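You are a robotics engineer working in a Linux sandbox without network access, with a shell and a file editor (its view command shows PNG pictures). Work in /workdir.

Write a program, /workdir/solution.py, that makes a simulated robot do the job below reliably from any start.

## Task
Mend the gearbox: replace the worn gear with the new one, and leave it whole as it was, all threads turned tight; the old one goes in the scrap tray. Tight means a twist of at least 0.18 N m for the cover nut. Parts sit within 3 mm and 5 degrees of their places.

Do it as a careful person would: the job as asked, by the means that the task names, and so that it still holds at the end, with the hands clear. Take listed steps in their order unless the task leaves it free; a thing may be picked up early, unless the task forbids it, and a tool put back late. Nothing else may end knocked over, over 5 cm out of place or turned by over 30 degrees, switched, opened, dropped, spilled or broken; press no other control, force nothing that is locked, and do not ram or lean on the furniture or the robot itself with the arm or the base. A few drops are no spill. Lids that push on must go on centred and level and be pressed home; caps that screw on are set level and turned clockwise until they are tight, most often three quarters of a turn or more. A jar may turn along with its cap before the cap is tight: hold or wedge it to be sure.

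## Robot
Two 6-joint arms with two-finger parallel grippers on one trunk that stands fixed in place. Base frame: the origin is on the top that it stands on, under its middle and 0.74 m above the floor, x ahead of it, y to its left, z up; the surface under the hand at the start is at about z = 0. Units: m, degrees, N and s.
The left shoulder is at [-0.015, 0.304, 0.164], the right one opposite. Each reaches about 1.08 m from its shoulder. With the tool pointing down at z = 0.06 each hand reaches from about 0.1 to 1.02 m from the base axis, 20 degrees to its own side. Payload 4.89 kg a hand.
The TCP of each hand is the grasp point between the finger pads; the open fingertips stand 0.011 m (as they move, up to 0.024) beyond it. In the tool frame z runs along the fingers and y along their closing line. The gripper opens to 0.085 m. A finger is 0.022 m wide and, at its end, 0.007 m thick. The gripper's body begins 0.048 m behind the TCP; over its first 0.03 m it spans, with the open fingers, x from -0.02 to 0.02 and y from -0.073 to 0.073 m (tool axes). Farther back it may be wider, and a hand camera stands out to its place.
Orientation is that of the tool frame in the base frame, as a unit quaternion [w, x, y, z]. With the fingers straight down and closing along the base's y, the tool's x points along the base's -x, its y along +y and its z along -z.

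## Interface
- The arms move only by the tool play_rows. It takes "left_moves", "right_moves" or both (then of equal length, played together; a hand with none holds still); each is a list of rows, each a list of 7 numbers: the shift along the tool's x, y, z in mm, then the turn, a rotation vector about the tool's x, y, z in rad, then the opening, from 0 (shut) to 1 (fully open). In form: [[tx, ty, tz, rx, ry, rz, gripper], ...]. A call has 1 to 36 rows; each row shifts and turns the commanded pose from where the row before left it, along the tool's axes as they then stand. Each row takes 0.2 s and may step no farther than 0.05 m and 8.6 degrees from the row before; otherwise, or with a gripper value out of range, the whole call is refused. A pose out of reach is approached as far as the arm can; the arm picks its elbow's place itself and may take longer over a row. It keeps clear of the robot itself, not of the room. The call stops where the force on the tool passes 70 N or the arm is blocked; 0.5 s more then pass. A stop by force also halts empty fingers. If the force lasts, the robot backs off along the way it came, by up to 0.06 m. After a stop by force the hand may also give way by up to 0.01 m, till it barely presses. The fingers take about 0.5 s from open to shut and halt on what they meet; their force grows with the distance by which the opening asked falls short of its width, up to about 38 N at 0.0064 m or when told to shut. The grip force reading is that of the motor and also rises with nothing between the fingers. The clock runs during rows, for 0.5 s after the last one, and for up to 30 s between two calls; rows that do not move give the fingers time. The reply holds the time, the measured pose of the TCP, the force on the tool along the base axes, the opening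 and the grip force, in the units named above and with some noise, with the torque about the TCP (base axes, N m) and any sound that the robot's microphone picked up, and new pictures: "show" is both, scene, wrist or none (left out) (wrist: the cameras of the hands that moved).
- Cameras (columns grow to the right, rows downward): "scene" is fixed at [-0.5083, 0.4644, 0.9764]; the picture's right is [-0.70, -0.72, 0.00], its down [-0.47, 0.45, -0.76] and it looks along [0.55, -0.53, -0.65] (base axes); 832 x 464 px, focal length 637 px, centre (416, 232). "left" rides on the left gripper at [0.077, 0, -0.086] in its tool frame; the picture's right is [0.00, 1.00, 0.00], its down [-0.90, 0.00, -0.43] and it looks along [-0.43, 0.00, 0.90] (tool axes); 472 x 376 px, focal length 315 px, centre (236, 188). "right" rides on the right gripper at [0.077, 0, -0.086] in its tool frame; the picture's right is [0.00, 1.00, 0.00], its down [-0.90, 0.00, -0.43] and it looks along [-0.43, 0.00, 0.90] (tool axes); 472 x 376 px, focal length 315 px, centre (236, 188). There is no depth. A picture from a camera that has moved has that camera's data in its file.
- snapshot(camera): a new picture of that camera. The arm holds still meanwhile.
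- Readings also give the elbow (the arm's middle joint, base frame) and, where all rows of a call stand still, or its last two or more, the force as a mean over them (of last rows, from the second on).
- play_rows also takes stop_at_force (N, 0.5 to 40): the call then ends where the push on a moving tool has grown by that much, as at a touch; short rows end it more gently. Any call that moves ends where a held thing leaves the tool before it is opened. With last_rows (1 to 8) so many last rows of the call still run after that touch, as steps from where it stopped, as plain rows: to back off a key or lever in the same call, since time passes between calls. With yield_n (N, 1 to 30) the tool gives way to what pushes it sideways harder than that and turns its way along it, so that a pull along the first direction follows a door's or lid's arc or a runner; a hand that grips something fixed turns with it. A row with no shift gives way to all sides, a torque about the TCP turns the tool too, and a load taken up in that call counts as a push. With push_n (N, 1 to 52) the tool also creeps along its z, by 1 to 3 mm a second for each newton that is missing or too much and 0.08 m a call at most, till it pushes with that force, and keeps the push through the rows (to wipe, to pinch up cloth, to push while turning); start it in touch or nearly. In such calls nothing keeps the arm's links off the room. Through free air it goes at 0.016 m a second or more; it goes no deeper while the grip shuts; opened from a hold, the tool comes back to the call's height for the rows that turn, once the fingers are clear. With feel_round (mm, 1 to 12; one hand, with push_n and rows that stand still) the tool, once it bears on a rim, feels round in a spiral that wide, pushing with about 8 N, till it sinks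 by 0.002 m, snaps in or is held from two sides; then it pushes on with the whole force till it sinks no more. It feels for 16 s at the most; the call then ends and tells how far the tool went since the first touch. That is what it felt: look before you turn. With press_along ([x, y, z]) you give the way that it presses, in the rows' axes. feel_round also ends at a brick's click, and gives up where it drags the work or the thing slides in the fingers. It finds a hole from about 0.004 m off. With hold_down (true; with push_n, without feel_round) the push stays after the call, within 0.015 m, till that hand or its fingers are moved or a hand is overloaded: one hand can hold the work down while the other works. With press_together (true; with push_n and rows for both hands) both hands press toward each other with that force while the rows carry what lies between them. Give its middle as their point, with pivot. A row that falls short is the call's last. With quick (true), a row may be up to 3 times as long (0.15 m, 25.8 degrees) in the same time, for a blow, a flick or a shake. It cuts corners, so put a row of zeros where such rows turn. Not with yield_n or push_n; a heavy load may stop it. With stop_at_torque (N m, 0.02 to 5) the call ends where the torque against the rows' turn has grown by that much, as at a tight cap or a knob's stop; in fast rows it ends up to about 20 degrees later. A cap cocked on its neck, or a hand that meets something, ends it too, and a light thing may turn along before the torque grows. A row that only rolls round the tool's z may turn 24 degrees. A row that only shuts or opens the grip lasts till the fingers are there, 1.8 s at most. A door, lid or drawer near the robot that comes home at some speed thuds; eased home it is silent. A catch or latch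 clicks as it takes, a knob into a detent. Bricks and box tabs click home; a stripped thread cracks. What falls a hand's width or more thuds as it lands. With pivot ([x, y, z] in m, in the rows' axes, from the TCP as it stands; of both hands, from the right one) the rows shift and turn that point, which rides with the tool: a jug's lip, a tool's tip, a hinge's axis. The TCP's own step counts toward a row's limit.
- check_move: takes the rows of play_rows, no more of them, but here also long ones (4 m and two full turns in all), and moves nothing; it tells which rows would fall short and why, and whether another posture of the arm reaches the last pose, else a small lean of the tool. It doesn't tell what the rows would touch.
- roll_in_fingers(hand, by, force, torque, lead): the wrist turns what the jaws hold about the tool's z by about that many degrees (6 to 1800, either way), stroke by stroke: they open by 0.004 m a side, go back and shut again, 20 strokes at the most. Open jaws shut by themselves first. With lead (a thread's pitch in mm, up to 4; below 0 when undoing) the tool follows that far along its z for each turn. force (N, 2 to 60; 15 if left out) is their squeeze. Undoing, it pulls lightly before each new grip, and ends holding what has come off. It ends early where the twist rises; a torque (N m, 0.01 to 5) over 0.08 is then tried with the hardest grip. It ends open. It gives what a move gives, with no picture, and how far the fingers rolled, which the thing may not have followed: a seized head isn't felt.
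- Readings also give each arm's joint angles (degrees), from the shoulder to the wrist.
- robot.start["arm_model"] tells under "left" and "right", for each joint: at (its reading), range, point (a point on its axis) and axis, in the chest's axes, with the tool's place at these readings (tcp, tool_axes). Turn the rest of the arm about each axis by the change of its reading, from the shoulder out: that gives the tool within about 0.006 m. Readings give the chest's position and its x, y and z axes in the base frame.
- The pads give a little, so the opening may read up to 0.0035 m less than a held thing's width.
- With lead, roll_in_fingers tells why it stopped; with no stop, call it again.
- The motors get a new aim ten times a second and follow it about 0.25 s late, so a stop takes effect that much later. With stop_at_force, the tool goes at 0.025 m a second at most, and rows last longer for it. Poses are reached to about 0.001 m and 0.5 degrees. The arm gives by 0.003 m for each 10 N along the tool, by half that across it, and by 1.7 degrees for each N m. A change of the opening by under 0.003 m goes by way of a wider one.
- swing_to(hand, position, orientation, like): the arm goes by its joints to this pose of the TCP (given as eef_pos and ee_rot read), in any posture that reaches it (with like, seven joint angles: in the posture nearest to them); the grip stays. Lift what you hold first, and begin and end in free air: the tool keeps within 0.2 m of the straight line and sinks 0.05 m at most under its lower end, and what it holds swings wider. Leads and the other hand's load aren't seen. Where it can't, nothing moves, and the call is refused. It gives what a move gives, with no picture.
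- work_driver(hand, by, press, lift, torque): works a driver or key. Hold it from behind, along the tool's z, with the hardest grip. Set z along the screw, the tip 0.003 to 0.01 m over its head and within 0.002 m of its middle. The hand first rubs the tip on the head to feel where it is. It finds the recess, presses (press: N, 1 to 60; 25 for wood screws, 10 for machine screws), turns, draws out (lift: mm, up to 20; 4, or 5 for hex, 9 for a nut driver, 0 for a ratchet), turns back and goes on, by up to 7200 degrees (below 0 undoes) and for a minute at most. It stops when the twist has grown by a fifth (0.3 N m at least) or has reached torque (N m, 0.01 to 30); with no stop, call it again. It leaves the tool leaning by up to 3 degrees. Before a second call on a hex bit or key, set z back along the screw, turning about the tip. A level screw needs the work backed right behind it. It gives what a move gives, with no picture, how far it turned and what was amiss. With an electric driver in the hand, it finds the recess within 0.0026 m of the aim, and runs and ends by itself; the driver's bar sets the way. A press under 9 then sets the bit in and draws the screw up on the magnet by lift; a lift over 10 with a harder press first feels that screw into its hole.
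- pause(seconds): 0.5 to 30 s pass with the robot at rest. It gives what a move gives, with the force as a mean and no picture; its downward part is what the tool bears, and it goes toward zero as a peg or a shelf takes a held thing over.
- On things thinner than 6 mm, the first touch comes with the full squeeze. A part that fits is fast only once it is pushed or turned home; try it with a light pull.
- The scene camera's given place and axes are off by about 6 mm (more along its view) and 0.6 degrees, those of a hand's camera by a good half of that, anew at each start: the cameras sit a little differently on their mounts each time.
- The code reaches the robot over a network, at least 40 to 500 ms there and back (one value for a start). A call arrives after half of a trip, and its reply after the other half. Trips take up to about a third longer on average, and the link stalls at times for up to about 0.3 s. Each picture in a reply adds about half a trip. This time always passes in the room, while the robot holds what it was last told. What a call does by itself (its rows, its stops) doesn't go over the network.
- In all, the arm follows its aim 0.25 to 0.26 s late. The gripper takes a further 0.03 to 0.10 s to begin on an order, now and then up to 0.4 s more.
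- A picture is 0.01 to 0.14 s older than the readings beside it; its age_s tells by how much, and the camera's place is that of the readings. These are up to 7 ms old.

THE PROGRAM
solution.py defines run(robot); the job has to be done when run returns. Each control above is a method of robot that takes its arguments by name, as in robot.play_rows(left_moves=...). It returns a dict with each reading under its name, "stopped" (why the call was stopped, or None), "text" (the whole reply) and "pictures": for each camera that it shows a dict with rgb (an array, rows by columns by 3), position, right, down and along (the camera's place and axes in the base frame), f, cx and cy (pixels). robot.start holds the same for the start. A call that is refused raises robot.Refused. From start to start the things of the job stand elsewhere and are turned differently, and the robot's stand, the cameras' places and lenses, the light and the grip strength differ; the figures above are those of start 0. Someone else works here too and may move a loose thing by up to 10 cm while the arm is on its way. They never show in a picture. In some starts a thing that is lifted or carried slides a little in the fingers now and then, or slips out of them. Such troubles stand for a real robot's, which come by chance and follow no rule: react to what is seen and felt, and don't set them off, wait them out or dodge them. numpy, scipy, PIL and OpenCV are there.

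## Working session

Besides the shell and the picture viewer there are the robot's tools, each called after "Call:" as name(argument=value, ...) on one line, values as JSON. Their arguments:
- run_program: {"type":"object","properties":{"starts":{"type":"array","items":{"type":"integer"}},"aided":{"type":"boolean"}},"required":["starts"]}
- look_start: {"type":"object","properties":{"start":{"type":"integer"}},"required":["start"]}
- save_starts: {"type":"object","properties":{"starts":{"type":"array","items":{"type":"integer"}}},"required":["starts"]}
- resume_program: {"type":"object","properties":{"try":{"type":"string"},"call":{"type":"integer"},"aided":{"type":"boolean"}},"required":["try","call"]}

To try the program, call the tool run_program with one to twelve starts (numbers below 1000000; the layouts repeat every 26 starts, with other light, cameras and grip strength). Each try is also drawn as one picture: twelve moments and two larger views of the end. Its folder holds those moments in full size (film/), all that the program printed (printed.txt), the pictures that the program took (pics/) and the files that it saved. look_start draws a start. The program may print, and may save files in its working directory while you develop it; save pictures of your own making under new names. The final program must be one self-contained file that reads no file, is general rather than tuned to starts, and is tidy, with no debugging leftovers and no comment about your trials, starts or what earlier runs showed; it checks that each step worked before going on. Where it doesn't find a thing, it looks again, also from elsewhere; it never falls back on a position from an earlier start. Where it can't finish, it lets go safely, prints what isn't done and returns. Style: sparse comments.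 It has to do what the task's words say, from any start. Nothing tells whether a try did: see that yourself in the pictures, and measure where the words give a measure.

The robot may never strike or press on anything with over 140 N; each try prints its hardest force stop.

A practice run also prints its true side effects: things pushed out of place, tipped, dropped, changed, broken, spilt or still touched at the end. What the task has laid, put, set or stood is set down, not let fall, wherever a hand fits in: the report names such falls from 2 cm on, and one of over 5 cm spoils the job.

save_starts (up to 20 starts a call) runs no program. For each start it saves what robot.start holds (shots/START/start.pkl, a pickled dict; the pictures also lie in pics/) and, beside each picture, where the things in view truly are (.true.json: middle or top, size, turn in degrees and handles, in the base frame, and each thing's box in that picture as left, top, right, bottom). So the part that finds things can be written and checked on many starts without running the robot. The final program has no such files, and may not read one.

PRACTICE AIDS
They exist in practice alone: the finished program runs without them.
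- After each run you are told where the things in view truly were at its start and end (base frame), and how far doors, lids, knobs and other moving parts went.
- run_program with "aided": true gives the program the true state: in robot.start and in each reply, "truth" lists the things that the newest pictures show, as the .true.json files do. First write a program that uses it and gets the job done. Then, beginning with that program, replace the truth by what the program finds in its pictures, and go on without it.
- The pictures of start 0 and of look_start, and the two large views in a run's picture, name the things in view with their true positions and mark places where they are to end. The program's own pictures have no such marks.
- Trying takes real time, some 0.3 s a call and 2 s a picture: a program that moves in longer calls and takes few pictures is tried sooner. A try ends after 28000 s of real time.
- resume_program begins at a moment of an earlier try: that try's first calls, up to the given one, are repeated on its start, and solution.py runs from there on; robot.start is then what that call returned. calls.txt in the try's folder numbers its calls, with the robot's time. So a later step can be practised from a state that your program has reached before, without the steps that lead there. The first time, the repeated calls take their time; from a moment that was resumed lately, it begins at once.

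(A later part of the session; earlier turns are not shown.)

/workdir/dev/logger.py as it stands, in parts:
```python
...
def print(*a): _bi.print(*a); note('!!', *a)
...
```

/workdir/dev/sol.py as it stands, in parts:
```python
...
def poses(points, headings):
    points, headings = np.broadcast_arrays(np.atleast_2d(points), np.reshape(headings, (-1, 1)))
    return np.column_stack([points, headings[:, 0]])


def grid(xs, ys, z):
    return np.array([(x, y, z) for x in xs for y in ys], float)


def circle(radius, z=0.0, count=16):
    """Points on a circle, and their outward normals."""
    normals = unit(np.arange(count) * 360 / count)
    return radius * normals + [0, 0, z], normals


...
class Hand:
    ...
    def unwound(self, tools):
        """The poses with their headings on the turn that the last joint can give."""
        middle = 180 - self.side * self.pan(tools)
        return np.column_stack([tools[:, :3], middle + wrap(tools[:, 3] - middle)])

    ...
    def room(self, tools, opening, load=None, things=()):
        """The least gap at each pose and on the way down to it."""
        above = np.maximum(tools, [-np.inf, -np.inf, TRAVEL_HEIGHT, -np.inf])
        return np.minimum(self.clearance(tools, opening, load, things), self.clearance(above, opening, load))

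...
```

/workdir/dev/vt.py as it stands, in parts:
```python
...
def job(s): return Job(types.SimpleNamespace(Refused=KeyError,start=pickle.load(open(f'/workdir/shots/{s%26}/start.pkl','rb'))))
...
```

View /workdir/runs/018_start62/film.png

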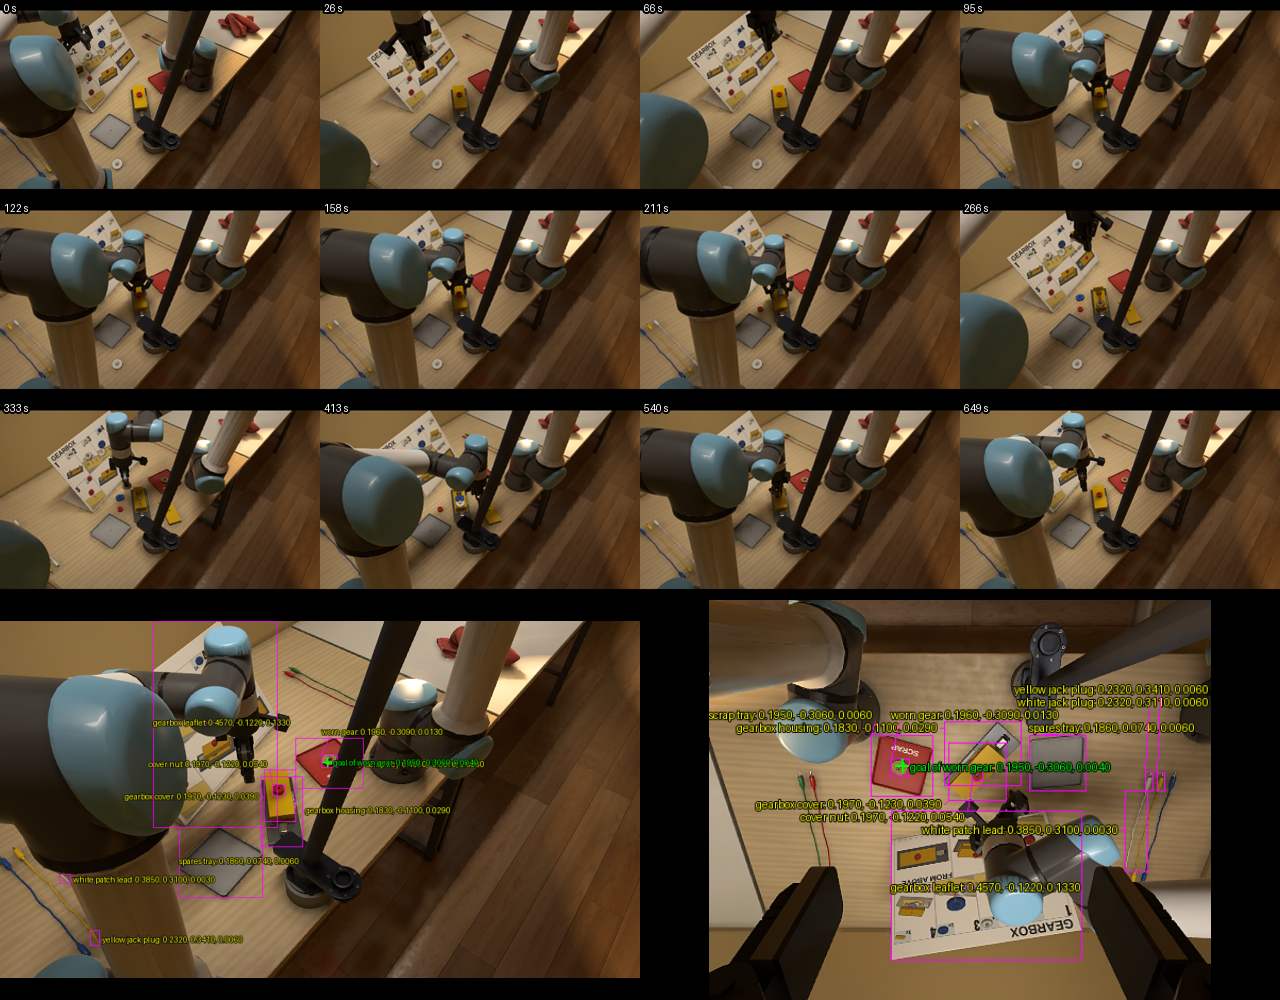

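Call:
run_program(starts=[58,59,65,31,71,74,77], aided=true)

```text
start 58: the program ran to its end; ended at 459 s after 264 calls; force stops 0; side effects: none; picture: runs/019_start58/film.png
truly, at the start (base frame, m): gearbox housing middle [0.166, -0.003, 0.029], turned 98.0 degrees; new gear middle [0.029, -0.159, 0.013], turned 124.0 degrees; gearbox cover middle [0.164, 0.015, 0.04], turned 98.0 degrees; cover nut middle [0.164, 0.015, 0.054], turned 98.0 degrees; scrap tray top [0.036, 0.221, 0.004], turned 102.0 degrees
truly, at the end (base frame, m): gearbox housing middle [0.165, -0.004, 0.029], turned 98.0 degrees; new gear middle [0.167, -0.011, 0.028], turned 177.0 degrees; idler gear middle [0.015, 0.114, 0.007], turned 119.0 degrees; gearbox cover middle [0.175, 0.21, 0.008], turned 89.0 degrees; cover nut middle [0.089, -0.015, 0.007], turned 114.0 degrees; worn gear middle [0.038, 0.226, 0.013], turned 120.0 degrees; scrap tray top [0.036, 0.222, 0.004], turned 102.0 degrees; scrap tray middle [0.036, 0.222, 0.006], turned 102.0 degrees; gearbox leaflet middle [-0.204, 0.006, 0.133], turned 76.0 degrees; red patch lead middle [-0.185, 0.43, 0.003]; green patch lead middle [-0.185, 0.46, 0.003]; spares tray middle [0.054, -0.198, 0.006], turned 88.0 degrees; red jack plug middle [-0.338, 0.431, 0.006], turned 90.0 degrees
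Trouble: the left hand has no free way.
Trouble: the fingers missed the idler.
Trouble: the idler is out of reach.
Trouble: the idler is out of reach.
Trouble: the idler is out of reach.
Trouble: the idler is out of reach.
Trouble: the idler is out of reach.
Not done: put on the idler; put on the cover; put on the cover nut; tighten the cover nut.
clock 459.1 calls 264 cpu 31

start 59: the program ran to its end; ended at 645 s after 366 calls; force stops 0; side effects: none; picture: runs/019_start59/film.png
truly, at the start (base frame, m): gearbox housing middle [0.129, 0.007, 0.029], turned 107.0 degrees; new gear middle [0.016, -0.241, 0.013], turned 102.0 degrees; gearbox cover middle [0.124, 0.024, 0.04], turned 107.0 degrees; cover nut middle [0.124, 0.024, 0.054], turned 107.0 degrees; scrap tray top [0.023, 0.227, 0.004], turned 114.0 degrees
truly, at the end (base frame, m): gearbox housing middle [0.128, 0.006, 0.029], turned 108.0 degrees; new gear middle [0.13, -0.001, 0.028], turned 15.0 degrees; idler gear middle [0.123, 0.023, 0.035], turned -119.0 degrees; gearbox cover middle [0.123, 0.024, 0.039], turned 108.0 degrees; cover nut middle [0.123, 0.023, 0.054], turned -111.0 degrees; worn gear middle [0.021, 0.23, 0.013], turned 105.0 degrees; scrap tray top [0.023, 0.228, 0.004], turned 114.0 degrees; scrap tray middle [0.023, 0.228, 0.006], turned 114.0 degrees; spares tray middle [0.038, -0.199, 0.006], turned 92.0 degrees; gearbox leaflet middle [-0.231, -0.011, 0.133], turned 91.0 degrees
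The cover nut is tight at 0.33 N m.
The gearbox is mended.
clock 644.3 calls 366 cpu 24

start 65: the program ran to its end; ended at 590 s after 363 calls; force stops 0; side effects: none; picture: runs/019_start65/film.png
truly, at the start (base frame, m): gearbox housing middle [0.133, 0.006, 0.029], turned 94.0 degrees; new gear middle [0.082, -0.273, 0.009], turned -129.0 degrees; gearbox cover middle [0.132, 0.024, 0.04], turned 94.0 degrees; cover nut middle [0.132, 0.024, 0.054], turned 94.0 degrees; scrap tray top [0.074, 0.216, 0.004], turned 75.0 degrees
truly, at the end (base frame, m): gearbox housing middle [0.133, 0.008, 0.029], turned 94.0 degrees; gearbox cover middle [0.132, 0.026, 0.039], turned 94.0 degrees; cover nut middle [0.132, 0.026, 0.054], turned 88.0 degrees; worn gear middle [0.076, 0.214, 0.013], turned 90.0 degrees; scrap tray top [0.074, 0.216, 0.004], turned 75.0 degrees; scrap tray middle [0.074, 0.216, 0.006], turned 75.0 degrees; spares tray middle [0.057, -0.185, 0.006], turned 88.0 degrees; gearbox leaflet middle [-0.217, -0.001, 0.133], turned 79.0 degrees
The cover nut is tight at 0.29 N m.
The gearbox is mended.
clock 589.5 calls 363 cpu 25

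start 31: the program ran to its end; ended at 642 s after 397 calls; force stops 0; side effects: none; picture: runs/019_start31/film.png
truly, at the start (base frame, m): gearbox housing middle [0.138, -0.013, 0.029], turned -118.0 degrees; new gear middle [0.283, 0.097, 0.009], turned 2.0 degrees; gearbox cover middle [0.13, -0.029, 0.04], turned -118.0 degrees; cover nut middle [0.13, -0.029, 0.054], turned -118.0 degrees; scrap tray top [0.157, -0.218, 0.004], turned -94.0 degrees; green jack plug middle [0.538, -0.459, 0.006], turned -90.0 degrees; red jack plug middle [0.538, -0.431, 0.006], turned -90.0 degrees; gearbox leaflet middle [0.449, -0.014, 0.133], turned -87.0 degrees; green patch lead middle [0.385, -0.46, 0.003]; red patch lead middle [0.385, -0.43, 0.003]; white jack plug middle [0.538, 0.411, 0.006], turned -90.0 degrees; yellow jack plug middle [0.538, 0.441, 0.006], turned -90.0 degrees; blue jack plug middle [0.538, 0.471, 0.006], turned -90.0 degrees; white patch lead middle [0.385, 0.41, 0.003]
truly, at the end (base frame, m): gearbox housing middle [0.137, -0.013, 0.029], turned -119.0 degrees; gearbox cover middle [0.128, -0.029, 0.039], turned -119.0 degrees; cover nut middle [0.129, -0.029, 0.054], turned 124.0 degrees; worn gear middle [0.153, -0.219, 0.013], turned -120.0 degrees; scrap tray top [0.157, -0.218, 0.004], turned -94.0 degrees; scrap tray middle [0.157, -0.218, 0.006], turned -94.0 degrees; gearbox leaflet middle [0.449, -0.014, 0.133], turned -87.0 degrees; spares tray middle [0.131, 0.196, 0.006], turned -106.0 degrees; red jack plug middle [0.232, -0.431, 0.006], turned -90.0 degrees; green jack plug middle [0.232, -0.459, 0.006], turned -90.0 degrees; red patch lead middle [0.385, -0.43, 0.003]
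The cover nut is tight at 0.28 N m.
The gearbox is mended.
clock 642.1 calls 397 cpu 25

start 71: the program ran to its end; ended at 850 s after 413 calls; force stops 0; side effects: none; picture: runs/019_start71/film.png
truly, at the start (base frame, m): gearbox housing middle [0.189, -0.007, 0.029], turned -99.0 degrees; new gear middle [0.246, 0.149, 0.009], turned -54.0 degrees; gearbox cover middle [0.186, -0.024, 0.04], turned -99.0 degrees; cover nut middle [0.186, -0.024, 0.054], turned -99.0 degrees; scrap tray top [0.172, -0.226, 0.004], turned -60.0 degrees; red jack plug middle [0.538, -0.431, 0.006], turned -90.0 degrees; green jack plug middle [0.538, -0.459, 0.006], turned -90.0 degrees; gearbox leaflet middle [0.409, -0.034, 0.133], turned -84.0 degrees; white jack plug middle [0.538, 0.411, 0.006], turned -90.0 degrees; red patch lead middle [0.385, -0.43, 0.003]; yellow jack plug middle [0.538, 0.441, 0.006], turned -90.0 degrees; white patch lead middle [0.385, 0.41, 0.003]; blue jack plug middle [0.538, 0.471, 0.006], turned -90.0 degrees; yellow patch lead middle [0.385, 0.44, 0.003]
truly, at the end (base frame, m): gearbox housing middle [0.187, -0.005, 0.029], turned -99.0 degrees; gearbox cover middle [0.184, -0.023, 0.039], turned -99.0 degrees; cover nut middle [0.185, -0.023, 0.054], turned -75.0 degrees; worn gear middle [0.167, -0.223, 0.013], turned -109.0 degrees; scrap tray top [0.172, -0.227, 0.004], turned -60.0 degrees; gearbox leaflet middle [0.409, -0.034, 0.133], turned -84.0 degrees; scrap tray middle [0.172, -0.227, 0.006], turned -60.0 degrees; spares tray middle [0.131, 0.198, 0.006], turned -97.0 degrees; red jack plug middle [0.232, -0.431, 0.006], turned -90.0 degrees; red patch lead middle [0.385, -0.43, 0.003]; green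 jack plug middle [0.232, -0.459, 0.006], turned -90.0 degrees
Trouble: the cover does not go on.
The cover nut is tight at 0.28 N m.
The gearbox is mended.
clock 849.0 calls 413 cpu 36

start 74: the program ran to its end; ended at 738 s after 439 calls; force stops 0; side effects: none; picture: runs/019_start74/film.png
truly, at the start (base frame, m): gearbox housing middle [0.131, 0.09, 0.029], turned -68.0 degrees; new gear middle [0.259, 0.223, 0.009], turned 68.0 degrees; gearbox cover middle [0.138, 0.073, 0.04], turned -68.0 degrees; cover nut middle [0.138, 0.073, 0.054], turned -68.0 degrees; scrap tray top [0.17, -0.123, 0.004], turned -65.0 degrees; gearbox leaflet middle [0.417, 0.088, 0.133], turned -92.0 degrees; blue jack plug middle [0.538, 0.571, 0.006], turned -90.0 degrees; yellow jack plug middle [0.538, 0.541, 0.006], turned -90.0 degrees; blue patch lead middle [0.385, 0.57, 0.003]; white jack plug middle [0.538, 0.511, 0.006], turned -90.0 degrees; yellow patch lead middle [0.385, 0.54, 0.003]; white patch lead middle [0.385, 0.51, 0.003]
truly, at the end (base frame, m): gearbox housing middle [0.131, 0.087, 0.029], turned -70.0 degrees; new gear middle [0.128, 0.094, 0.028], turned 103.0 degrees; idler gear middle [0.137, 0.07, 0.035], turned 139.0 degrees; gearbox cover middle [0.137, 0.07, 0.039], turned -70.0 degrees; cover nut middle [0.137, 0.07, 0.054], turned 85.0 degrees; worn gear middle [0.171, -0.123, 0.013], turned -90.0 degrees; scrap tray top [0.17, -0.124, 0.004], turned -65.0 degrees; scrap tray middle [0.17, -0.124, 0.006], turned -65.0 degrees; gearbox leaflet middle [0.417, 0.088, 0.133], turned -92.0 degrees; spares tray middle [0.197, 0.328, 0.006], turned -93.0 degrees; red jack plug middle [0.232, -0.331, 0.006],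 turned -90.0 degrees; green jack plug middle [0.232, -0.359, 0.006], turned -90.0 degrees
The cover nut is tight at 0.27 N m.
The gearbox is mended.
clock 737.9 calls 439 cpu 34

start 77: the program ran to its end; ended at 677 s after 356 calls; force stops 0; side effects: none; picture: runs/019_start77/film.png
truly, at the start (base frame, m): gearbox housing middle [0.171, -0.007, 0.029], turned -115.0 degrees; new gear middle [0.294, 0.113, 0.009], turned -8.0 degrees; gearbox cover middle [0.164, -0.023, 0.04], turned -115.0 degrees; cover nut middle [0.164, -0.023, 0.054], turned -115.0 degrees; scrap tray top [0.195, -0.226, 0.004], turned -84.0 degrees; red jack plug middle [0.538, -0.431, 0.006], turned -90.0 degrees; gearbox leaflet middle [0.466, -0.002, 0.133], turned -79.0 degrees; green jack plug middle [0.538, -0.459, 0.006], turned -90.0 degrees; red patch lead middle [0.385, -0.43, 0.003]; green patch lead middle [0.385, -0.46, 0.003]
truly, at the end (base frame, m): gearbox housing middle [0.17, -0.006, 0.029], turned -115.0 degrees; gearbox cover middle [0.162, -0.023, 0.039], turned -115.0 degrees; cover nut middle [0.163, -0.022, 0.054], turned -74.0 degrees; worn gear middle [0.192, -0.228, 0.013], turned -120.0 degrees; scrap tray top [0.195, -0.226, 0.004], turned -84.0 degrees; scrap tray middle [0.195, -0.226, 0.006], turned -84.0 degrees; gearbox leaflet middle [0.466, -0.002, 0.133], turned -79.0 degrees; spares tray middle [0.145, 0.195, 0.006], turned -96.0 degrees; red jack plug middle [0.232, -0.431, 0.006], turned -90.0 degrees; green jack plug middle [0.232, -0.459, 0.006], turned -90.0 degrees; red patch lead middle [0.385, -0.43, 0.003]
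The cover nut is tight at 0.28 N m.
The gearbox is mended.
clock 676.4 calls 356 cpu 33
```

```bash
cd /workdir; awk '/== STEP take_off idler/,/== STEP discard/' runs/019_start58/trace.txt | cut -c1-170; echo ......; awk '/== STEP put_on new/,0' runs/019_start58/trace.txt | cut -c1-170 | grep -v "check " | head -150
```

```text
== STEP take_off idler after call 126 clock 247.2
approach idler 
locate gearbox
   #128 251s r r14 show=wrist [210.   30.4 139.7] az-171.3 t0.1 F [1.3, 0.3, -0.2] T 0.0 w85.2 
    outline 0.90
  > measure gearbox True [162.4  14.1   0.   98.5] err [-0.1  0.3] 0.5
   #130 255s r r13  [164.2  14.6 100.7] az-81.5 t0.3 F [0.4, 0.6, 0.0] T 0.03 w25.6 
grasp idler
   #131 257s r r2 stop_at=6 [162.5  14.5  66.1] az-81.6 t0.4 F [0.2, -1.0, -0.5] T -0.03 w25.6 
   #132 258s r r1  [162.4  14.3  68.8] az-81.6 t0.5 F [-0.6, -0.1, -0.7] T 0.0 w25.6 
   #133 261s r r9 push_n=3 [162.2  14.4  59.8] az-81.6 t0.3 F [0.14, 0.07, -0.02] T 0.0 w25.6 
   #134 262s r r3 push_n=3 [162.3  14.6  59.7] az-81.6 t0.3 F [-0.17, -0.52, 3.07] T 0.02 w25.6 
   #135 263s r r1  [162.2  14.5  59.7] az-81.6 t0.3 F [0.2, 1.0, 0.6] T 0.04 w25.6 
   #136 265s r r2  [162.   14.6  60.8] az-81.6 t0.3 F [-0.22, 0.04, 1.02] T -0.03 w16.3 
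lift idler
   #137 267s r r2 stop_at=9 [160.7  14.7  94.3] az-81.1 t0.2 F [0.0, -0.2, 0.1] T 0.0 w16.3 
park idler
set_down idler 
   #139 272s r r7  [ 71.1 112.3 101. ] az-60.1 t0.2 F [0.5, -0.2, -0.2] T -0.02 w16.3 
   #140 275s r r3 stop_at=6 [ 69.4 107.6  45.1] az-60.1 t0.1 F [-1.3, 0.4, -0.1] T -0.05 w16.3 
   #141 278s r r14 push_n=4.0 [ 69.1 107.3  32.6] az-60.1 t0.3 F [-0.13, 0.43, 1.66] T 0.01 w16.3 
   #142 280s r r6 push_n=4.0 [ 69.2 107.5  32.6] az-60.1 t0.1 F [-0.15, -0.81, 4.01] T -0.06 w16.3 
   #143 282s r r2  [ 69.2 107.5  31.9] az-60.1 t0.1 F [-0.25, -0.11, 1.18] T 0.0 w25.4 
== STEP discard worn gear after call 143 clock 281.6
......
== STEP put_on new gear after call 168 clock 322.8
approach new gear gearbox
use left
   #170 330s r r27  [269.4  -1.6 418.1] az179.8 t0.2 F [-0.3, -1.0, 0.3] T 0.01 w84.9 
   #171 333s r r13  [  -7.9 -161.6  705. ] az179.9 t0.4 F [-0.7, -0.2, 0.0] T 0.0 w84.9 
locate new gear
   #172 337s l r13  [268.9   1.3 418.5] az-179.5 t0.3 F [-0.1, -0.5, 0.1] T 0.0 w85.2 
   #174 340s l r10 show=wrist [  90.6 -161.6   98.7] az179.7 t0.3 F [-0.1, 0.3, 0.2] T 0.0 w85.2 
    teeth 0.94 [  29.2 -159.2   10. ]
  > measure new gear True [  29.2 -159.2    0.     0. ] err [ 0.2 -0.2] -124.0
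!! Trouble: the left hand has no free way.
recover
approach new gear gearbox
locate new gear
   #184 344s l r3 show=wrist [  83.8 -159.2  101.7] az-179.9 t0.3 F [0.0, 0.6, 0.5] T 0.02 w85.2 
    teeth 0.93 [  29. -159.   10.]
  > measure new gear True [  29. -159.    0.    0.] err [-0.  0.] -124.0
   #191 348s l r7  [  27.9 -158.4  101.9] az-135.2 t0.3 F [-0.1, -0.2, -0.4] T -0.03 w26.6 
grasp new gear
   #192 352s l r4 stop_at=6 [  29.  -159.1   39.5] az-135.2 t0.2 F [-0.4, -0.3, -1.3] T 0.0 w26.6 
   #193 353s l r8 push_n=3 [  29.  -159.2   39.6] az-135.2 t0.2 F [-1.0, 0.7, -0.5] T 0.04 w26.6 left hand out of reach, approached as far as the arm can: row 1 (row 1: t
   #194 354s l r1  [  29.2 -159.1   41.7] az-135.2 t0.2 F [-0.2, 0.2, 0.0] T 0.02 w26.6 
   #195 355s l r2  [  29.1 -159.    41.6] az-135.2 t0.2 F [0.2, 0.17, -0.08] T -0.02 w10.8 
lift new gear
   #196 356s l r1 stop_at=9 [  30.1 -159.2   51.2] az-135.2 t0.2 F [0.4, -0.5, -0.3] T -0.03 w10.8 
insert new gear
locate gearbox
   #198 360s l r12 show=wrist [205.3  34.8 139.6] az-171.4 t0.4 F [-0.2, 0.3, 0.3] T -0.02 w10.8 
  > held new gear [ 0.3 -0.2 -5.6] tilt 1 model [0.1 0. ]
    outline 0.98
  > measure gearbox True [162.1  14.4   0.   98. ] err [-0.4  0.5] -0.0
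   #200 364s l r13  [169.4 -13.8 100.2] az-81.9 t0.3 F [-0.2, -1.2, 0.0] T 0.02 w10.8 
   #201 365s l r2 stop_at=6 [165.2  -9.6  79.8] az-82.0 t0.2 F [0.4, -0.3, -0.2] T -0.05 w10.8 
   #202 366s l r1  [165.1 -12.4  80.6] az-82.0 t0.2 F [0.6, 0.0, -0.6] T -0.01 w10.8 
   #203 367s l r1  [165.1 -11.8  79.6] az-81.4 t0.3 F [-0.2, -0.3, -0.3] T 0.0 w10.8 
   #204 368s l r1  [166.3 -11.7  80.4] az-82.0 t0.2 F [-0.6, -0.4, -0.3] T 0.03 w10.8 
   #205 369s l r1  [167.2 -11.6  80.4] az-82.0 t0.2 F [0.1, 0.7, -0.5] T -0.01 w10.8 
   #206 373s l r14 push_n=4.0,yield_n=1 [166.7 -11.6  62.2] az-81.9 t0.2 F [-0.22, 0.01, -0.1] T 0.01 w10.8 
   #207 376s l r13 push_n=4.0,yield_n=1 [166.7 -11.8  56.8] az-81.9 t0.2 F [-0.04, 0.42, 2.34] T -0.01 w10.8 
   #208 379s l r9 push_n=4.0,yield_n=1 [166.8 -11.8  56.8] az-81.9 t0.2 F [-0.33, 0.4, 3.64] T 0.05 w10.8 
   #209 380s l r2  [166.9 -11.2  55.6] az-81.9 t0.2 F [-0.16, 0.2, 0.52] T -0.02 w25.5 
locate gearbox
   #211 384s l r14 show=wrist [209.4  31.8 139.4] az-172.2 t0.2 F [-0.2, -0.9, -0.5] T -0.01 w85.1 
    outline 1.00
  > measure gearbox True [162.2  14.5   0.   97.9] err [-0.3  0.6] -0.1
    teeth 0.97 [166.4 -11.5  27. ]
  > in_seat new gear True
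== STEP put_on idler after call 211 clock 384.0
approach idler gearbox
use right
   #213 387s l r9  [269.2   0.2 421.9] az-179.9 t0.3 F [0.2, -0.4, -0.6] T -0.01 w85.1 
   #214 390s l r13  [ -9.8 161.2 704. ] az-179.9 t0.5 F [-0.9, 0.2, -0.1] T 0.03 w85.1 
locate idler
   #215 394s r r13  [270.2  -0.3 418.2] az179.9 t0.5 F [-0.5, -0.2, 0.1] T 0.0 w84.9 
   #217 397s r r10 show=wrist [128.3 105.9 101.2] az179.9 t0.3 F [0.9, -0.3, -0.5] T 0.02 w84.9 
    teeth 0.96 [ 70.2 107.7  10. ]
  > measure idler True [ 70.2 107.7   0.    0. ] err [-0.8 -0.3] -120.0
   #219 399s r r2 show=wrist [126.7 108.   99.1] az-179.7 t0.4 F [-0.2, 0.5, -0.1] T 0.01 w84.9 
    teeth 0.95 [ 70.5 107.8  10. ]
  > measure idler True [ 70.5 107.8   0.    0. ] err [-0.5 -0.2] -120.0
   #221 401s r r4  [ 69.8 110.2  99.4] az-180.0 t0.4 F [0.1, 0.0, -0.1] T 0.04 w25.7 
grasp idler
   #222 404s r r3 stop_at=6 [ 67.8 106.6  39.6] az180.0 t0.1 F [0.5, 0.5, -0.3] T 0.01 w25.7 
   #223 405s r r1  [ 70.5 107.5  39.8] az180.0 t0.1 F [-0.1, 0.0, -0.2] T 0.0 w25.7 
   #224 407s r r8 push_n=3 [ 70.4 107.7  31.5] az180.0 t0.1 F [0.0, 0.12, 0.11] T 0.02 w25.7 
   #225 409s r r3 push_n=3 [ 70.2 107.6  28.2] az180.0 t0.1 F [0.22, -0.14, -0.12] T -0.03 w25.7 
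   #226 410s r r3 push_n=3 [ 70.4 107.7  25. ] az180.0 t0.1 F [-0.2, 0.02, 0.17] T -0.01 w25.7 
   #227 411s r r1  [ 70.5 107.7  27.4] az180.0 t0.2 F [-0.1, 0.0, 0.4] T 0.0 w25.7 
   #228 412s r r2  [ 70.5 107.7  27.2] az180.0 t0.1 F [0.18, 0.14, 0.2] T 0.0 w0.0 
!! Trouble: the fingers missed the idler.
recover
   #229 414s r r2  [ 70.5 107.7  27.2] az180.0 t0.1 F [0.09, -0.14, -0.14] T -0.02 w14.0 
   #230 418s r r4 stop_at=9 [ 69.6 105.3  98.7] az180.0 t0.2 F [0.5, 0.6, 0.5] T -0.02 w14.0 
approach idler gearbox
locate idler
   #232 420s r r4 show=wrist [127.8 109.3 100. ] az-179.9 t0.5 F [0.4, -1.4, -0.4] T 0.02 w85.4 
    teeth 0.24 [ 54.5 113.6  10. ]
    teeth 0.40 [ 15.5 113.6  10. ]
  > measure idler False [ 70.5 107.8   0.    0. ] err [55.5 -6.2] -119.0
   #234 427s r r18 show=wrist [ 31.4 148.9 100.6] az-45.5 t0.2 F [-0.5, 0.5, 0.8] T 0.0 w85.4 
    teeth 0.23 [ 55.4 121.3  10. ]
    teeth 0.72 [ 15.8 114.   10. ]
  > measure idler True [ 15.8 114.    0.    0. ] err [ 0.8 -0. ] -119.0
   #236 432s r r7 show=wrist [ 16.8 170.6  99.9] az-89.8 t0.2 F [-0.5, 0.5, 0.4] T -0.02 w85.4 
    teeth 0.94 [ 15.4 113.9  10. ]
  > measure idler True [ 15.4 113.9   0.    0. ] err [ 0.4 -0.1] -119.0
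locate idler
   #238 434s r r3 show=wrist [ 13.3 172.  100.6] az-89.7 t0.2 F [-0.3, -0.7, -0.4] T 0.04 w85.4 
    teeth 0.94 [ 15.1 114.1  10. ]
  > measure idler True [ 15.1 114.1   0.    0. ] err [0.1 0.1] -119.0
locate idler
   #240 436s r r2 show=wrist [ 15.2 170.8  99.6] az-90.2 t0.2 F [-0.3, -0.1, -0.1] T 0.04 w85.4 
    teeth 0.94 [ 15.1 114.1  10. ]
  > measure idler True [ 15.1 114.1   0.    0. ] err [0.1 0.1] -119.0
!! Trouble: the idler is out of reach.
recover
approach idler gearbox
locate idler
   #242 438s r r3 show=wrist [ 15.5 170.7 100.5] az-90.2 t0.3 F [0.0, 0.9, 0.1] T 0.0 w85.4 
    teeth 0.95 [ 15.3 114.   10. ]
  > measure idler True [ 15.3 114.    0.    0. ] err [ 0.3 -0. ] -119.0
locate idler
   #244 440s r r2 show=wrist [ 15.5 171.   99.4] az-89.9 t0.1 F [0.4, 0.3, 0.4] T -0.01 w85.4 
    teeth 0.94 [ 15.4 114.3  10. ]
  > measure idler True [ 15.4 114.3   0.    0. ] err [0.4 0.3] -119.0
locate idler
   #246 442s r r3 show=wrist [ 15.4 171.7 100.6] az-89.9 t0.1 F [-0.2, 0.2, -0.8] T 0.04 w85.4 
    teeth 0.94 [ 15.1 114.1  10. ]
  > measure idler True [ 15.1 114.1   0.    0. ] err [0.1 0.1] -119.0
!! Trouble: the idler is out of reach.
recover
approach idler gearbox
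locate idler
   #248 444s r r2 show=wrist [ 15.5 171.7 100.6] az-89.9 t0.1 F [-0.7, 0.2, 0.2] T -0.02 w85.4 
    teeth 0.94 [ 15.2 114.1  10. ]
  > measure idler True [ 15.2 114.1   0.    0. ] err [0.2 0.1] -119.0
locate idler
   #250 446s r r2 show=wrist [ 15.4 171.7  99.6] az-89.9 t0.1 F [0.1, 0.0, -0.9] T -0.03 w85.4 
    teeth 0.94 [ 15.2 114.1  10. ]
  > measure idler True [ 15.2 114.1   0.    0. ] err [0.2 0.1] -119.0
locate idler
   #252 448s r r3 show=wrist [ 13.9 169.9  99.1] az-90.2 t0.5 F [0.2, -0.3, -0.4] T 0.02 w85.4 
    teeth 0.94 [ 15.1 114.1  10. ]
  > measure idler True [ 15.1 114.1   0.    0. ] err [0.1 0.1] -119.0
!! Trouble: the idler is out of reach.
recover
approach idler gearbox
locate idler
   #254 450s r r3 show=wrist [ 16.1 171.5 100.2] az-90.2 t0.3 F [-0.3, -0.8, -0.6] T -0.02 w85.4 
    teeth 0.94 [ 15.2 114.1  10. ]
  > measure idler True [ 15.2 114.1   0.    0. ] err [0.2 0.1] -119.0
locate idler
   #256 452s r r2 show=wrist [ 15.  170.8 100.4] az-89.7 t0.4 F [0.2, 1.0, 0.0] T 0.01 w85.4 
    teeth 0.95 [ 15.2 114.2  10. ]
  > measure idler True [ 15.2 114.2   0.    0. ] err [0.2 0.2] -119.0
locate idler
   #258 453s r r2 show=wrist [ 15.1 170.9 100.3] az-90.2 t0.5 F [-0.1, 0.1, 0.0] T 0.01 w85.4 
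    teeth 0.94 [ 15.2 114.1  10. ]
  > measure idler True [ 15.2 114.1   0.    0. ] err [0.2 0.1] -119.0
!! Trouble: the idler is out of reach.
recover
approach idler gearbox
locate idler
   #260 455s r r2 show=wrist [ 14.9 170.5  99.3] az-90.2 t0.4 F [0.1, -0.2, 0.3] T -0.03 w85.4 
    teeth 0.95 [ 15.1 113.9  10. ]
  > measure idler True [ 15.1 113.9   0.    0. ] err [ 0.1 -0.1] -119.0
locate idler
   #262 457s r r3 show=wrist [ 15.  170.7 100.2] az-90.2 t0.3 F [-0.2, 0.0, -0.6] T 0.01 w85.4 
    teeth 0.94 [ 15.2 113.9  10. ]
  > measure idler True [ 15.2 113.9   0.    0. ] err [ 0.2 -0.1] -119.0
```

View /workdir/runs/019_start58/film.png

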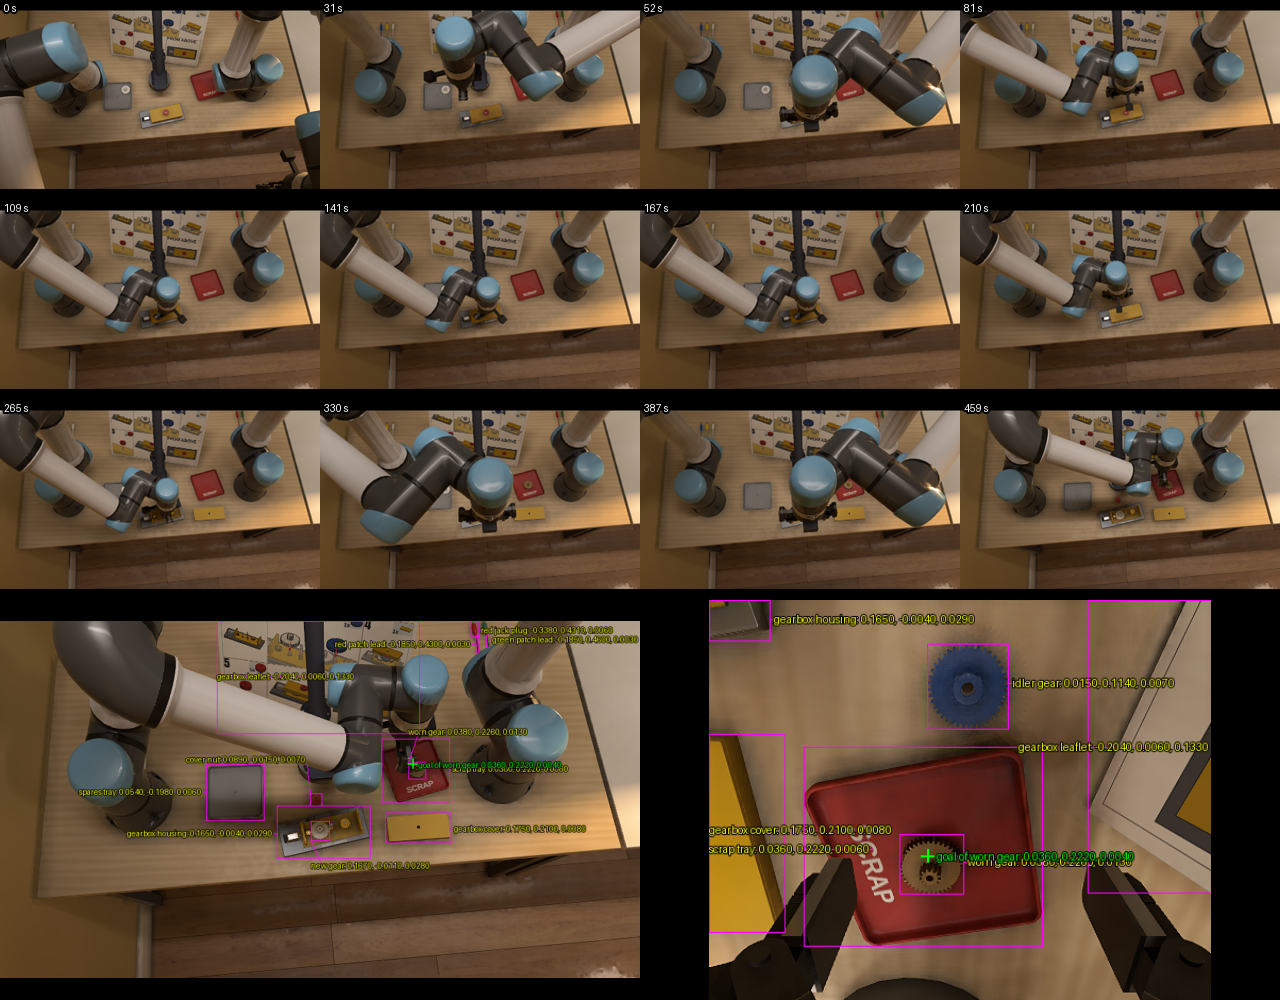

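```bash
cd /workdir; awk '/== STEP put_on cover after/,/== STEP put_on cover nut/' runs/019_start71/trace.txt | cut -c1-220 | grep -v "check " | head -90; grep -h "check " runs/019_start58/trace.txt | head -5; grep -c "check " runs/019_*/trace.txt; grep -h "out of reach, app" runs/01[789]_*/trace.txt | cut -c1-250
```

```text
== STEP put_on cover after call 237 clock 497.6
approach cover gearbox
   #239 501s r r8 show=wrist [158.5  60.1 380.4] az-173.8 t0.2 F [0.6, -0.1, -0.3] T 0.04 w0.0 
    match 0.91
  > spot leaflet True [124. -68.   0.   6.] err [ 9.9 -3. ] 0.0
use left
   #241 505s r r4  [271.   -0.7 419.3] az179.9 t0.2 F [-0.9, -0.3, -0.6] T -0.01 w85.3 
   #242 508s r r13  [ -13.2 -163.9  704.8] az179.9 t0.5 F [0.2, -0.2, 0.9] T 0.01 w85.3 
locate cover
   #243 512s l r13  [268.2  -3.7 417.5] az179.9 t0.5 F [-0.2, 0.9, 0.2] T -0.03 w85.2 
   #245 516s l r11 show=wrist [  75.4 -208.3  108. ] az149.6 t0.1 F [1.3, -0.2, 0.0] T -0.01 w85.2 
    outline 1.00
  > measure cover True [  24.1 -180.4    0.   239.9] err [ 0.1 -0.4] 0.9
   #247 520s l r13  [  25.4 -181.2  101. ] az59.9 t0.1 F [0.4, 0.5, -0.8] T -0.01 w70.5 
grasp cover
   #248 524s l r4 stop_at=6 [  24.  -179.6   29.9] az60.0 t0.1 F [-0.2, -0.1, 0.3] T 0.06 w70.5 
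   #249 525s l r1  [  24.2 -181.    23. ] az60.0 t0.1 F [0.3, -0.5, -0.4] T 0.0 w70.5 
   #250 526s l r1  [  23.4 -180.4   23.3] az59.5 t0.4 F [-0.1, -0.8, 0.6] T 0.0 w70.5 
   #251 528s l r1  [  24.6 -180.4   23.2] az60.0 t0.1 F [0.0, 0.1, 0.1] T -0.01 w70.5 
   #252 529s l r1  [  23.8 -179.9   23.1] az60.0 t0.1 F [0.0, -0.3, -0.1] T 0.01 w70.5 
   #253 530s l r2  [  23.8 -180.    23.3] az60.0 t0.1 F [-0.01, 0.1, 1.89] T -0.01 w56.0 
lift cover
   #254 532s l r1 stop_at=9 [  23.7 -179.7   32.8] az60.0 t0.1 F [-0.3, 0.2, 0.4] T -0.02 w56.0 
insert cover
locate gearbox
   #256 536s l r13 show=wrist [134.9 -27.4 141.6] az-8.8 t0.4 F [-0.1, -0.6, -0.4] T 0.01 w56.0 
  > held cover [ 0.   0.4 -0.1] tilt 0 model [-0.2  0. ]
    outline 1.00
  > measure gearbox True [185.6 -24.2   0.  261.8] err [ 0.4 -0.4] 0.8
   #258 540s l r13  [185.3 -24.   98. ] az81.4 t0.3 F [-0.5, -0.6, 0.4] T 0.0 w56.0 
   #259 542s l r2 stop_at=6 [185.5 -23.5  76.8] az81.9 t0.2 F [-0.4, 0.7, -1.1] T 0.0 w56.0 
   #260 544s l r1  [185.8 -23.7  75.7] az81.4 t0.5 F [0.1, -0.1, 0.3] T 0.0 w56.0 
   #261 547s l r14 push_n=4.0,yield_n=1 [185.5 -23.8  63.6] az81.2 t0.2 F [-0.03, 0.51, 1.38] T 0.01 w56.0 
   #262 550s l r11 push_n=4.0,yield_n=1 [185.  -23.6  63.6] az81.2 t0.2 F [0.02, 0.55, 3.48] T 0.01 w56.0 
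   #263 555s l r2 push_n=6,feel_ro=4 [185.3 -23.1  63.5] az81.5 t0.4 F [-0.05, 0.18, 5.46] T -0.06 w56.0 the left tool went since the first touch: [0.0001, 0.0008, 0.0] | stopped in row 2 (left hand): it sank and bears a
   #264 558s l r11 push_n=4.0,yield_n=1 [185.4 -23.2  63.5] az81.5 t0.4 F [-0.39, 0.49, 3.22] T -0.01 w56.0 
   #265 563s l r2 push_n=6,feel_ro=4 [185.4 -23.   63.5] az81.6 t0.7 F [-0.78, -0.18, 5.42] T -0.01 w56.0 the left tool went since the first touch: [0.0, 0.0003, 0.0] | stopped in row 2 (left hand): it sank and bears aga
   #266 566s l r11 push_n=4.0,yield_n=1 [185.5 -23.1  63.5] az81.6 t0.7 F [-0.38, 0.29, 3.46] T -0.02 w56.0 
!! Trouble: the cover does not go on.
recover
   #267 568s l r2 stop_at=9 [184.7 -22.7  98.5] az81.6 t0.2 F [1.1, -0.4, -0.3] T 0.02 w56.0 
park cover
set_down cover 
   #269 574s l r10  [  15.3 -185.2   99.4] az90.0 t0.2 F [0.0, 0.1, -0.7] T -0.02 w56.0 
   #270 577s l r4 stop_at=6 [  14.  -185.5   36.4] az90.0 t0.3 F [0.1, -1.1, -0.4] T 0.0 w56.0 
   #271 581s l r14 push_n=4.0 [  13.8 -185.8   31.7] az90.0 t0.5 F [-0.09, 0.45, 2.79] T 0.01 w56.0 
   #272 583s l r2  [  13.7 -185.6   31.6] az90.0 t0.5 F [-0.1, 0.09, 0.18] T -0.01 w70.0 
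approach cover gearbox
   #274 588s l r15 show=wrist [159.7 -60.4 379. ] az-174.0 t0.3 F [0.2, -0.6, 0.5] T 0.0 w0.1 
    match 0.94
  > spot leaflet True [118. -60.   0.   6.] err [3.9 5. ] 0.0
locate cover
   #276 592s l r8 show=wrist [  70.2 -187.4  107.7] az-179.9 t0.3 F [-0.3, 0.4, -0.5] T 0.01 w85.3 
    outline 1.00
  > measure cover True [  13.5 -185.6    0.   270.5] err [-0.5 -0.6] 0.5
   #278 596s l r13  [  14.3 -184.6  100.6] az90.6 t0.2 F [0.3, 0.2, 0.7] T -0.01 w70.0 
grasp cover
   #279 600s l r4 stop_at=6 [  15.  -186.2   31.5] az90.7 t0.0 F [-0.3, 1.1, -0.4] T 0.01 w70.0 
   #280 602s l r1  [  13.6 -184.5   22.8] az90.2 t0.2 F [-1.0, -0.2, -0.5] T -0.02 w70.0 
   #281 603s l r1  [  12.8 -185.5   22.8] az90.7 t0.2 F [0.1, -0.3, -0.8] T 0.01 w70.0 
   #282 604s l r1  [  12.9 -185.5   22.8] az90.7 t0.2 F [0.7, 1.0, -0.5] T -0.02 w70.0 
   #283 605s l r1  [  14.1 -186.1   22.7] az90.6 t0.5 F [0.5, -0.2, -0.1] T -0.02 w70.0 
   #284 607s l r2  [  13.8 -185.8   23.8] az90.6 t0.5 F [-0.07, 0.24, 2.43] T 0.01 w55.9 
lift cover
   #285 608s l r1 stop_at=9 [  14.8 -185.8   33.7] az90.6 t0.2 F [0.6, 0.0, -1.0] T 0.02 w55.9 
insert cover
locate gearbox
   #287 612s l r15 show=wrist [231.  -40.7 139.5] az171.9 t0.5 F [-0.1, 0.3, -0.8] T 0.03 w55.9 
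  > held cover [ 1.1 -0.6 -1. ] tilt 1 model [0.2 0. ]
    outline 0.81
  > measure gearbox True [184.7 -23.4   0.  261.7] err [-0.5 -0.6] 0.7
   #289 617s l r13  [184.9 -24.2 100.4] az81.6 t0.2 F [0.5, -0.6, -0.5] T 0.0 w55.9 
   #290 619s l r2 stop_at=6 [184.9 -24.4  75.2] az81.6 t0.3 F [-0.4, -0.4, 0.1] T -0.02 w55.9 
   #291 620s l r1  [185.2 -24.5  76.7] az81.6 t0.2 F [0.0, -0.3, -0.5] T -0.01 w55.9 
   #292 622s l r1  [184.7 -23.1  76.1] az81.6 t0.2 F [1.1, 0.5, -0.6] T 0.01 w55.9 
   #293 625s l r14 push_n=4.0,yield_n=1 [184.9 -23.5  58.2] az81.8 t0.3 F [0.46, -0.06, -0.17] T 0.01 w55.9 
   #294 628s l r8 push_n=4.0,yield_n=1 [184.8 -23.4  55.9] az81.7 t0.5 F [-0.14, 0.31, 2.57] T 0.0 w55.9 
   #295 630s l r2  [184.6 -23.3  54.2] az81.7 t0.5 F [0.1, 0.05, 0.72] T -0.01 w70.2 
locate gearbox
   #297 634s l r15 show=wrist [241.9 -42.4 139.5] az171.3 t0.3 F [-0.2, -0.3, 0.0] T -0.03 w85.2 
    outline 1.00
  > measure gearbox True [184.5 -23.3   0.  261.7] err [-0.7 -0.5] 0.7
    outline 1.00
  > in_seat cover True
== STEP put_on cover nut after call 297 clock 634.0
   #175 check left hand would fall short: row 3 (row 3: the arm would meet the robot's body; short by 0.019 m and 0.0 degrees; no clear posture reaches the last pose from here; it does with the tool turned by [-11.
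   #176 check left hand would fall short: row 3 (row 3: the arm would meet the robot's body; short by 0.019 m and 0.0 degrees; no clear posture reaches the last pose from here; it does with the tool turned by [-8.0
   #177 check left hand would fall short: row 3 (row 3: the arm would meet the robot's body; short by 0.019 m and 0.0 degrees; no clear posture reaches the last pose from here; it does with the tool turned by [-13.
   #178 check left hand would fall short: row 3 (row 3: the arm would meet the robot's body; short by 0.018 m and 0.0 degrees; no clear posture reaches the last pose from here; it does with the tool turned by [-13.
   #179 check left hand would fall short: row 3 (row 3: the arm would meet the robot's body; short by 0.018 m and 0.0 degrees; no clear posture reaches the last pose from here; it does with the tool turned by [-8.0
runs/019_start31/trace.txt:0
runs/019_start58/trace.txt:13
runs/019_start59/trace.txt:0
runs/019_start65/trace.txt:0
runs/019_start71/trace.txt:0
runs/019_start74/trace.txt:0
runs/019_start77/trace.txt:0
   #193 353s l r8 push_n=3 [  29.  -159.2   39.6] az-135.2 t0.2 F [-1.0, 0.7, -0.5] T 0.04 w26.6 left hand out of reach, approached as far as the arm can: row 1 (row 1: the arm would meet the robot's body; short by 0.0 m and 0.0 degrees)
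```

```bash
cd /workdir/dev; cat > t26.py <<'E'
from vt import *
j=job(6); xs=np.arange(-.15,.4,.01); ys=np.arange(-.45,.45,.01); cells=grid(xs,ys,.032)
im=np.zeros((len(xs),len(ys),3),'u1')
for k,h in enumerate(j.hands):
    r=np.max([h.room(h.unwound(poses(cells,a)),.026) for a in range(0,360,30)],0).reshape(len(xs),len(ys))
    im[...,2*k]=np.where(r>0,120+np.clip(r/.02,0,1)*135,0); print(h.name,h.base,h.span)
im=cv2.resize(im[::-1,::-1],None,fx=12,fy=12,interpolation=0)
for x in np.arange(-.1,.4,.1):
    for y in np.arange(-.4,.41,.1):
        p=(int((ys[-1]-y)/.01*12+6),int((xs[-1]-x)/.01*12+6)); cv2.circle(im,p,2,(0,255,0),-1); cv2.putText(im,'%.1f,%.1f'%(x,y),p,0,.35,(0,255,0))
cv2.imwrite('a.png',im)
E
python3 t26.py
```

```text
left [0.1 0.4 0.2] 0.5515084847236875
right [ 0.1 -0.4  0.2] 0.5081
```

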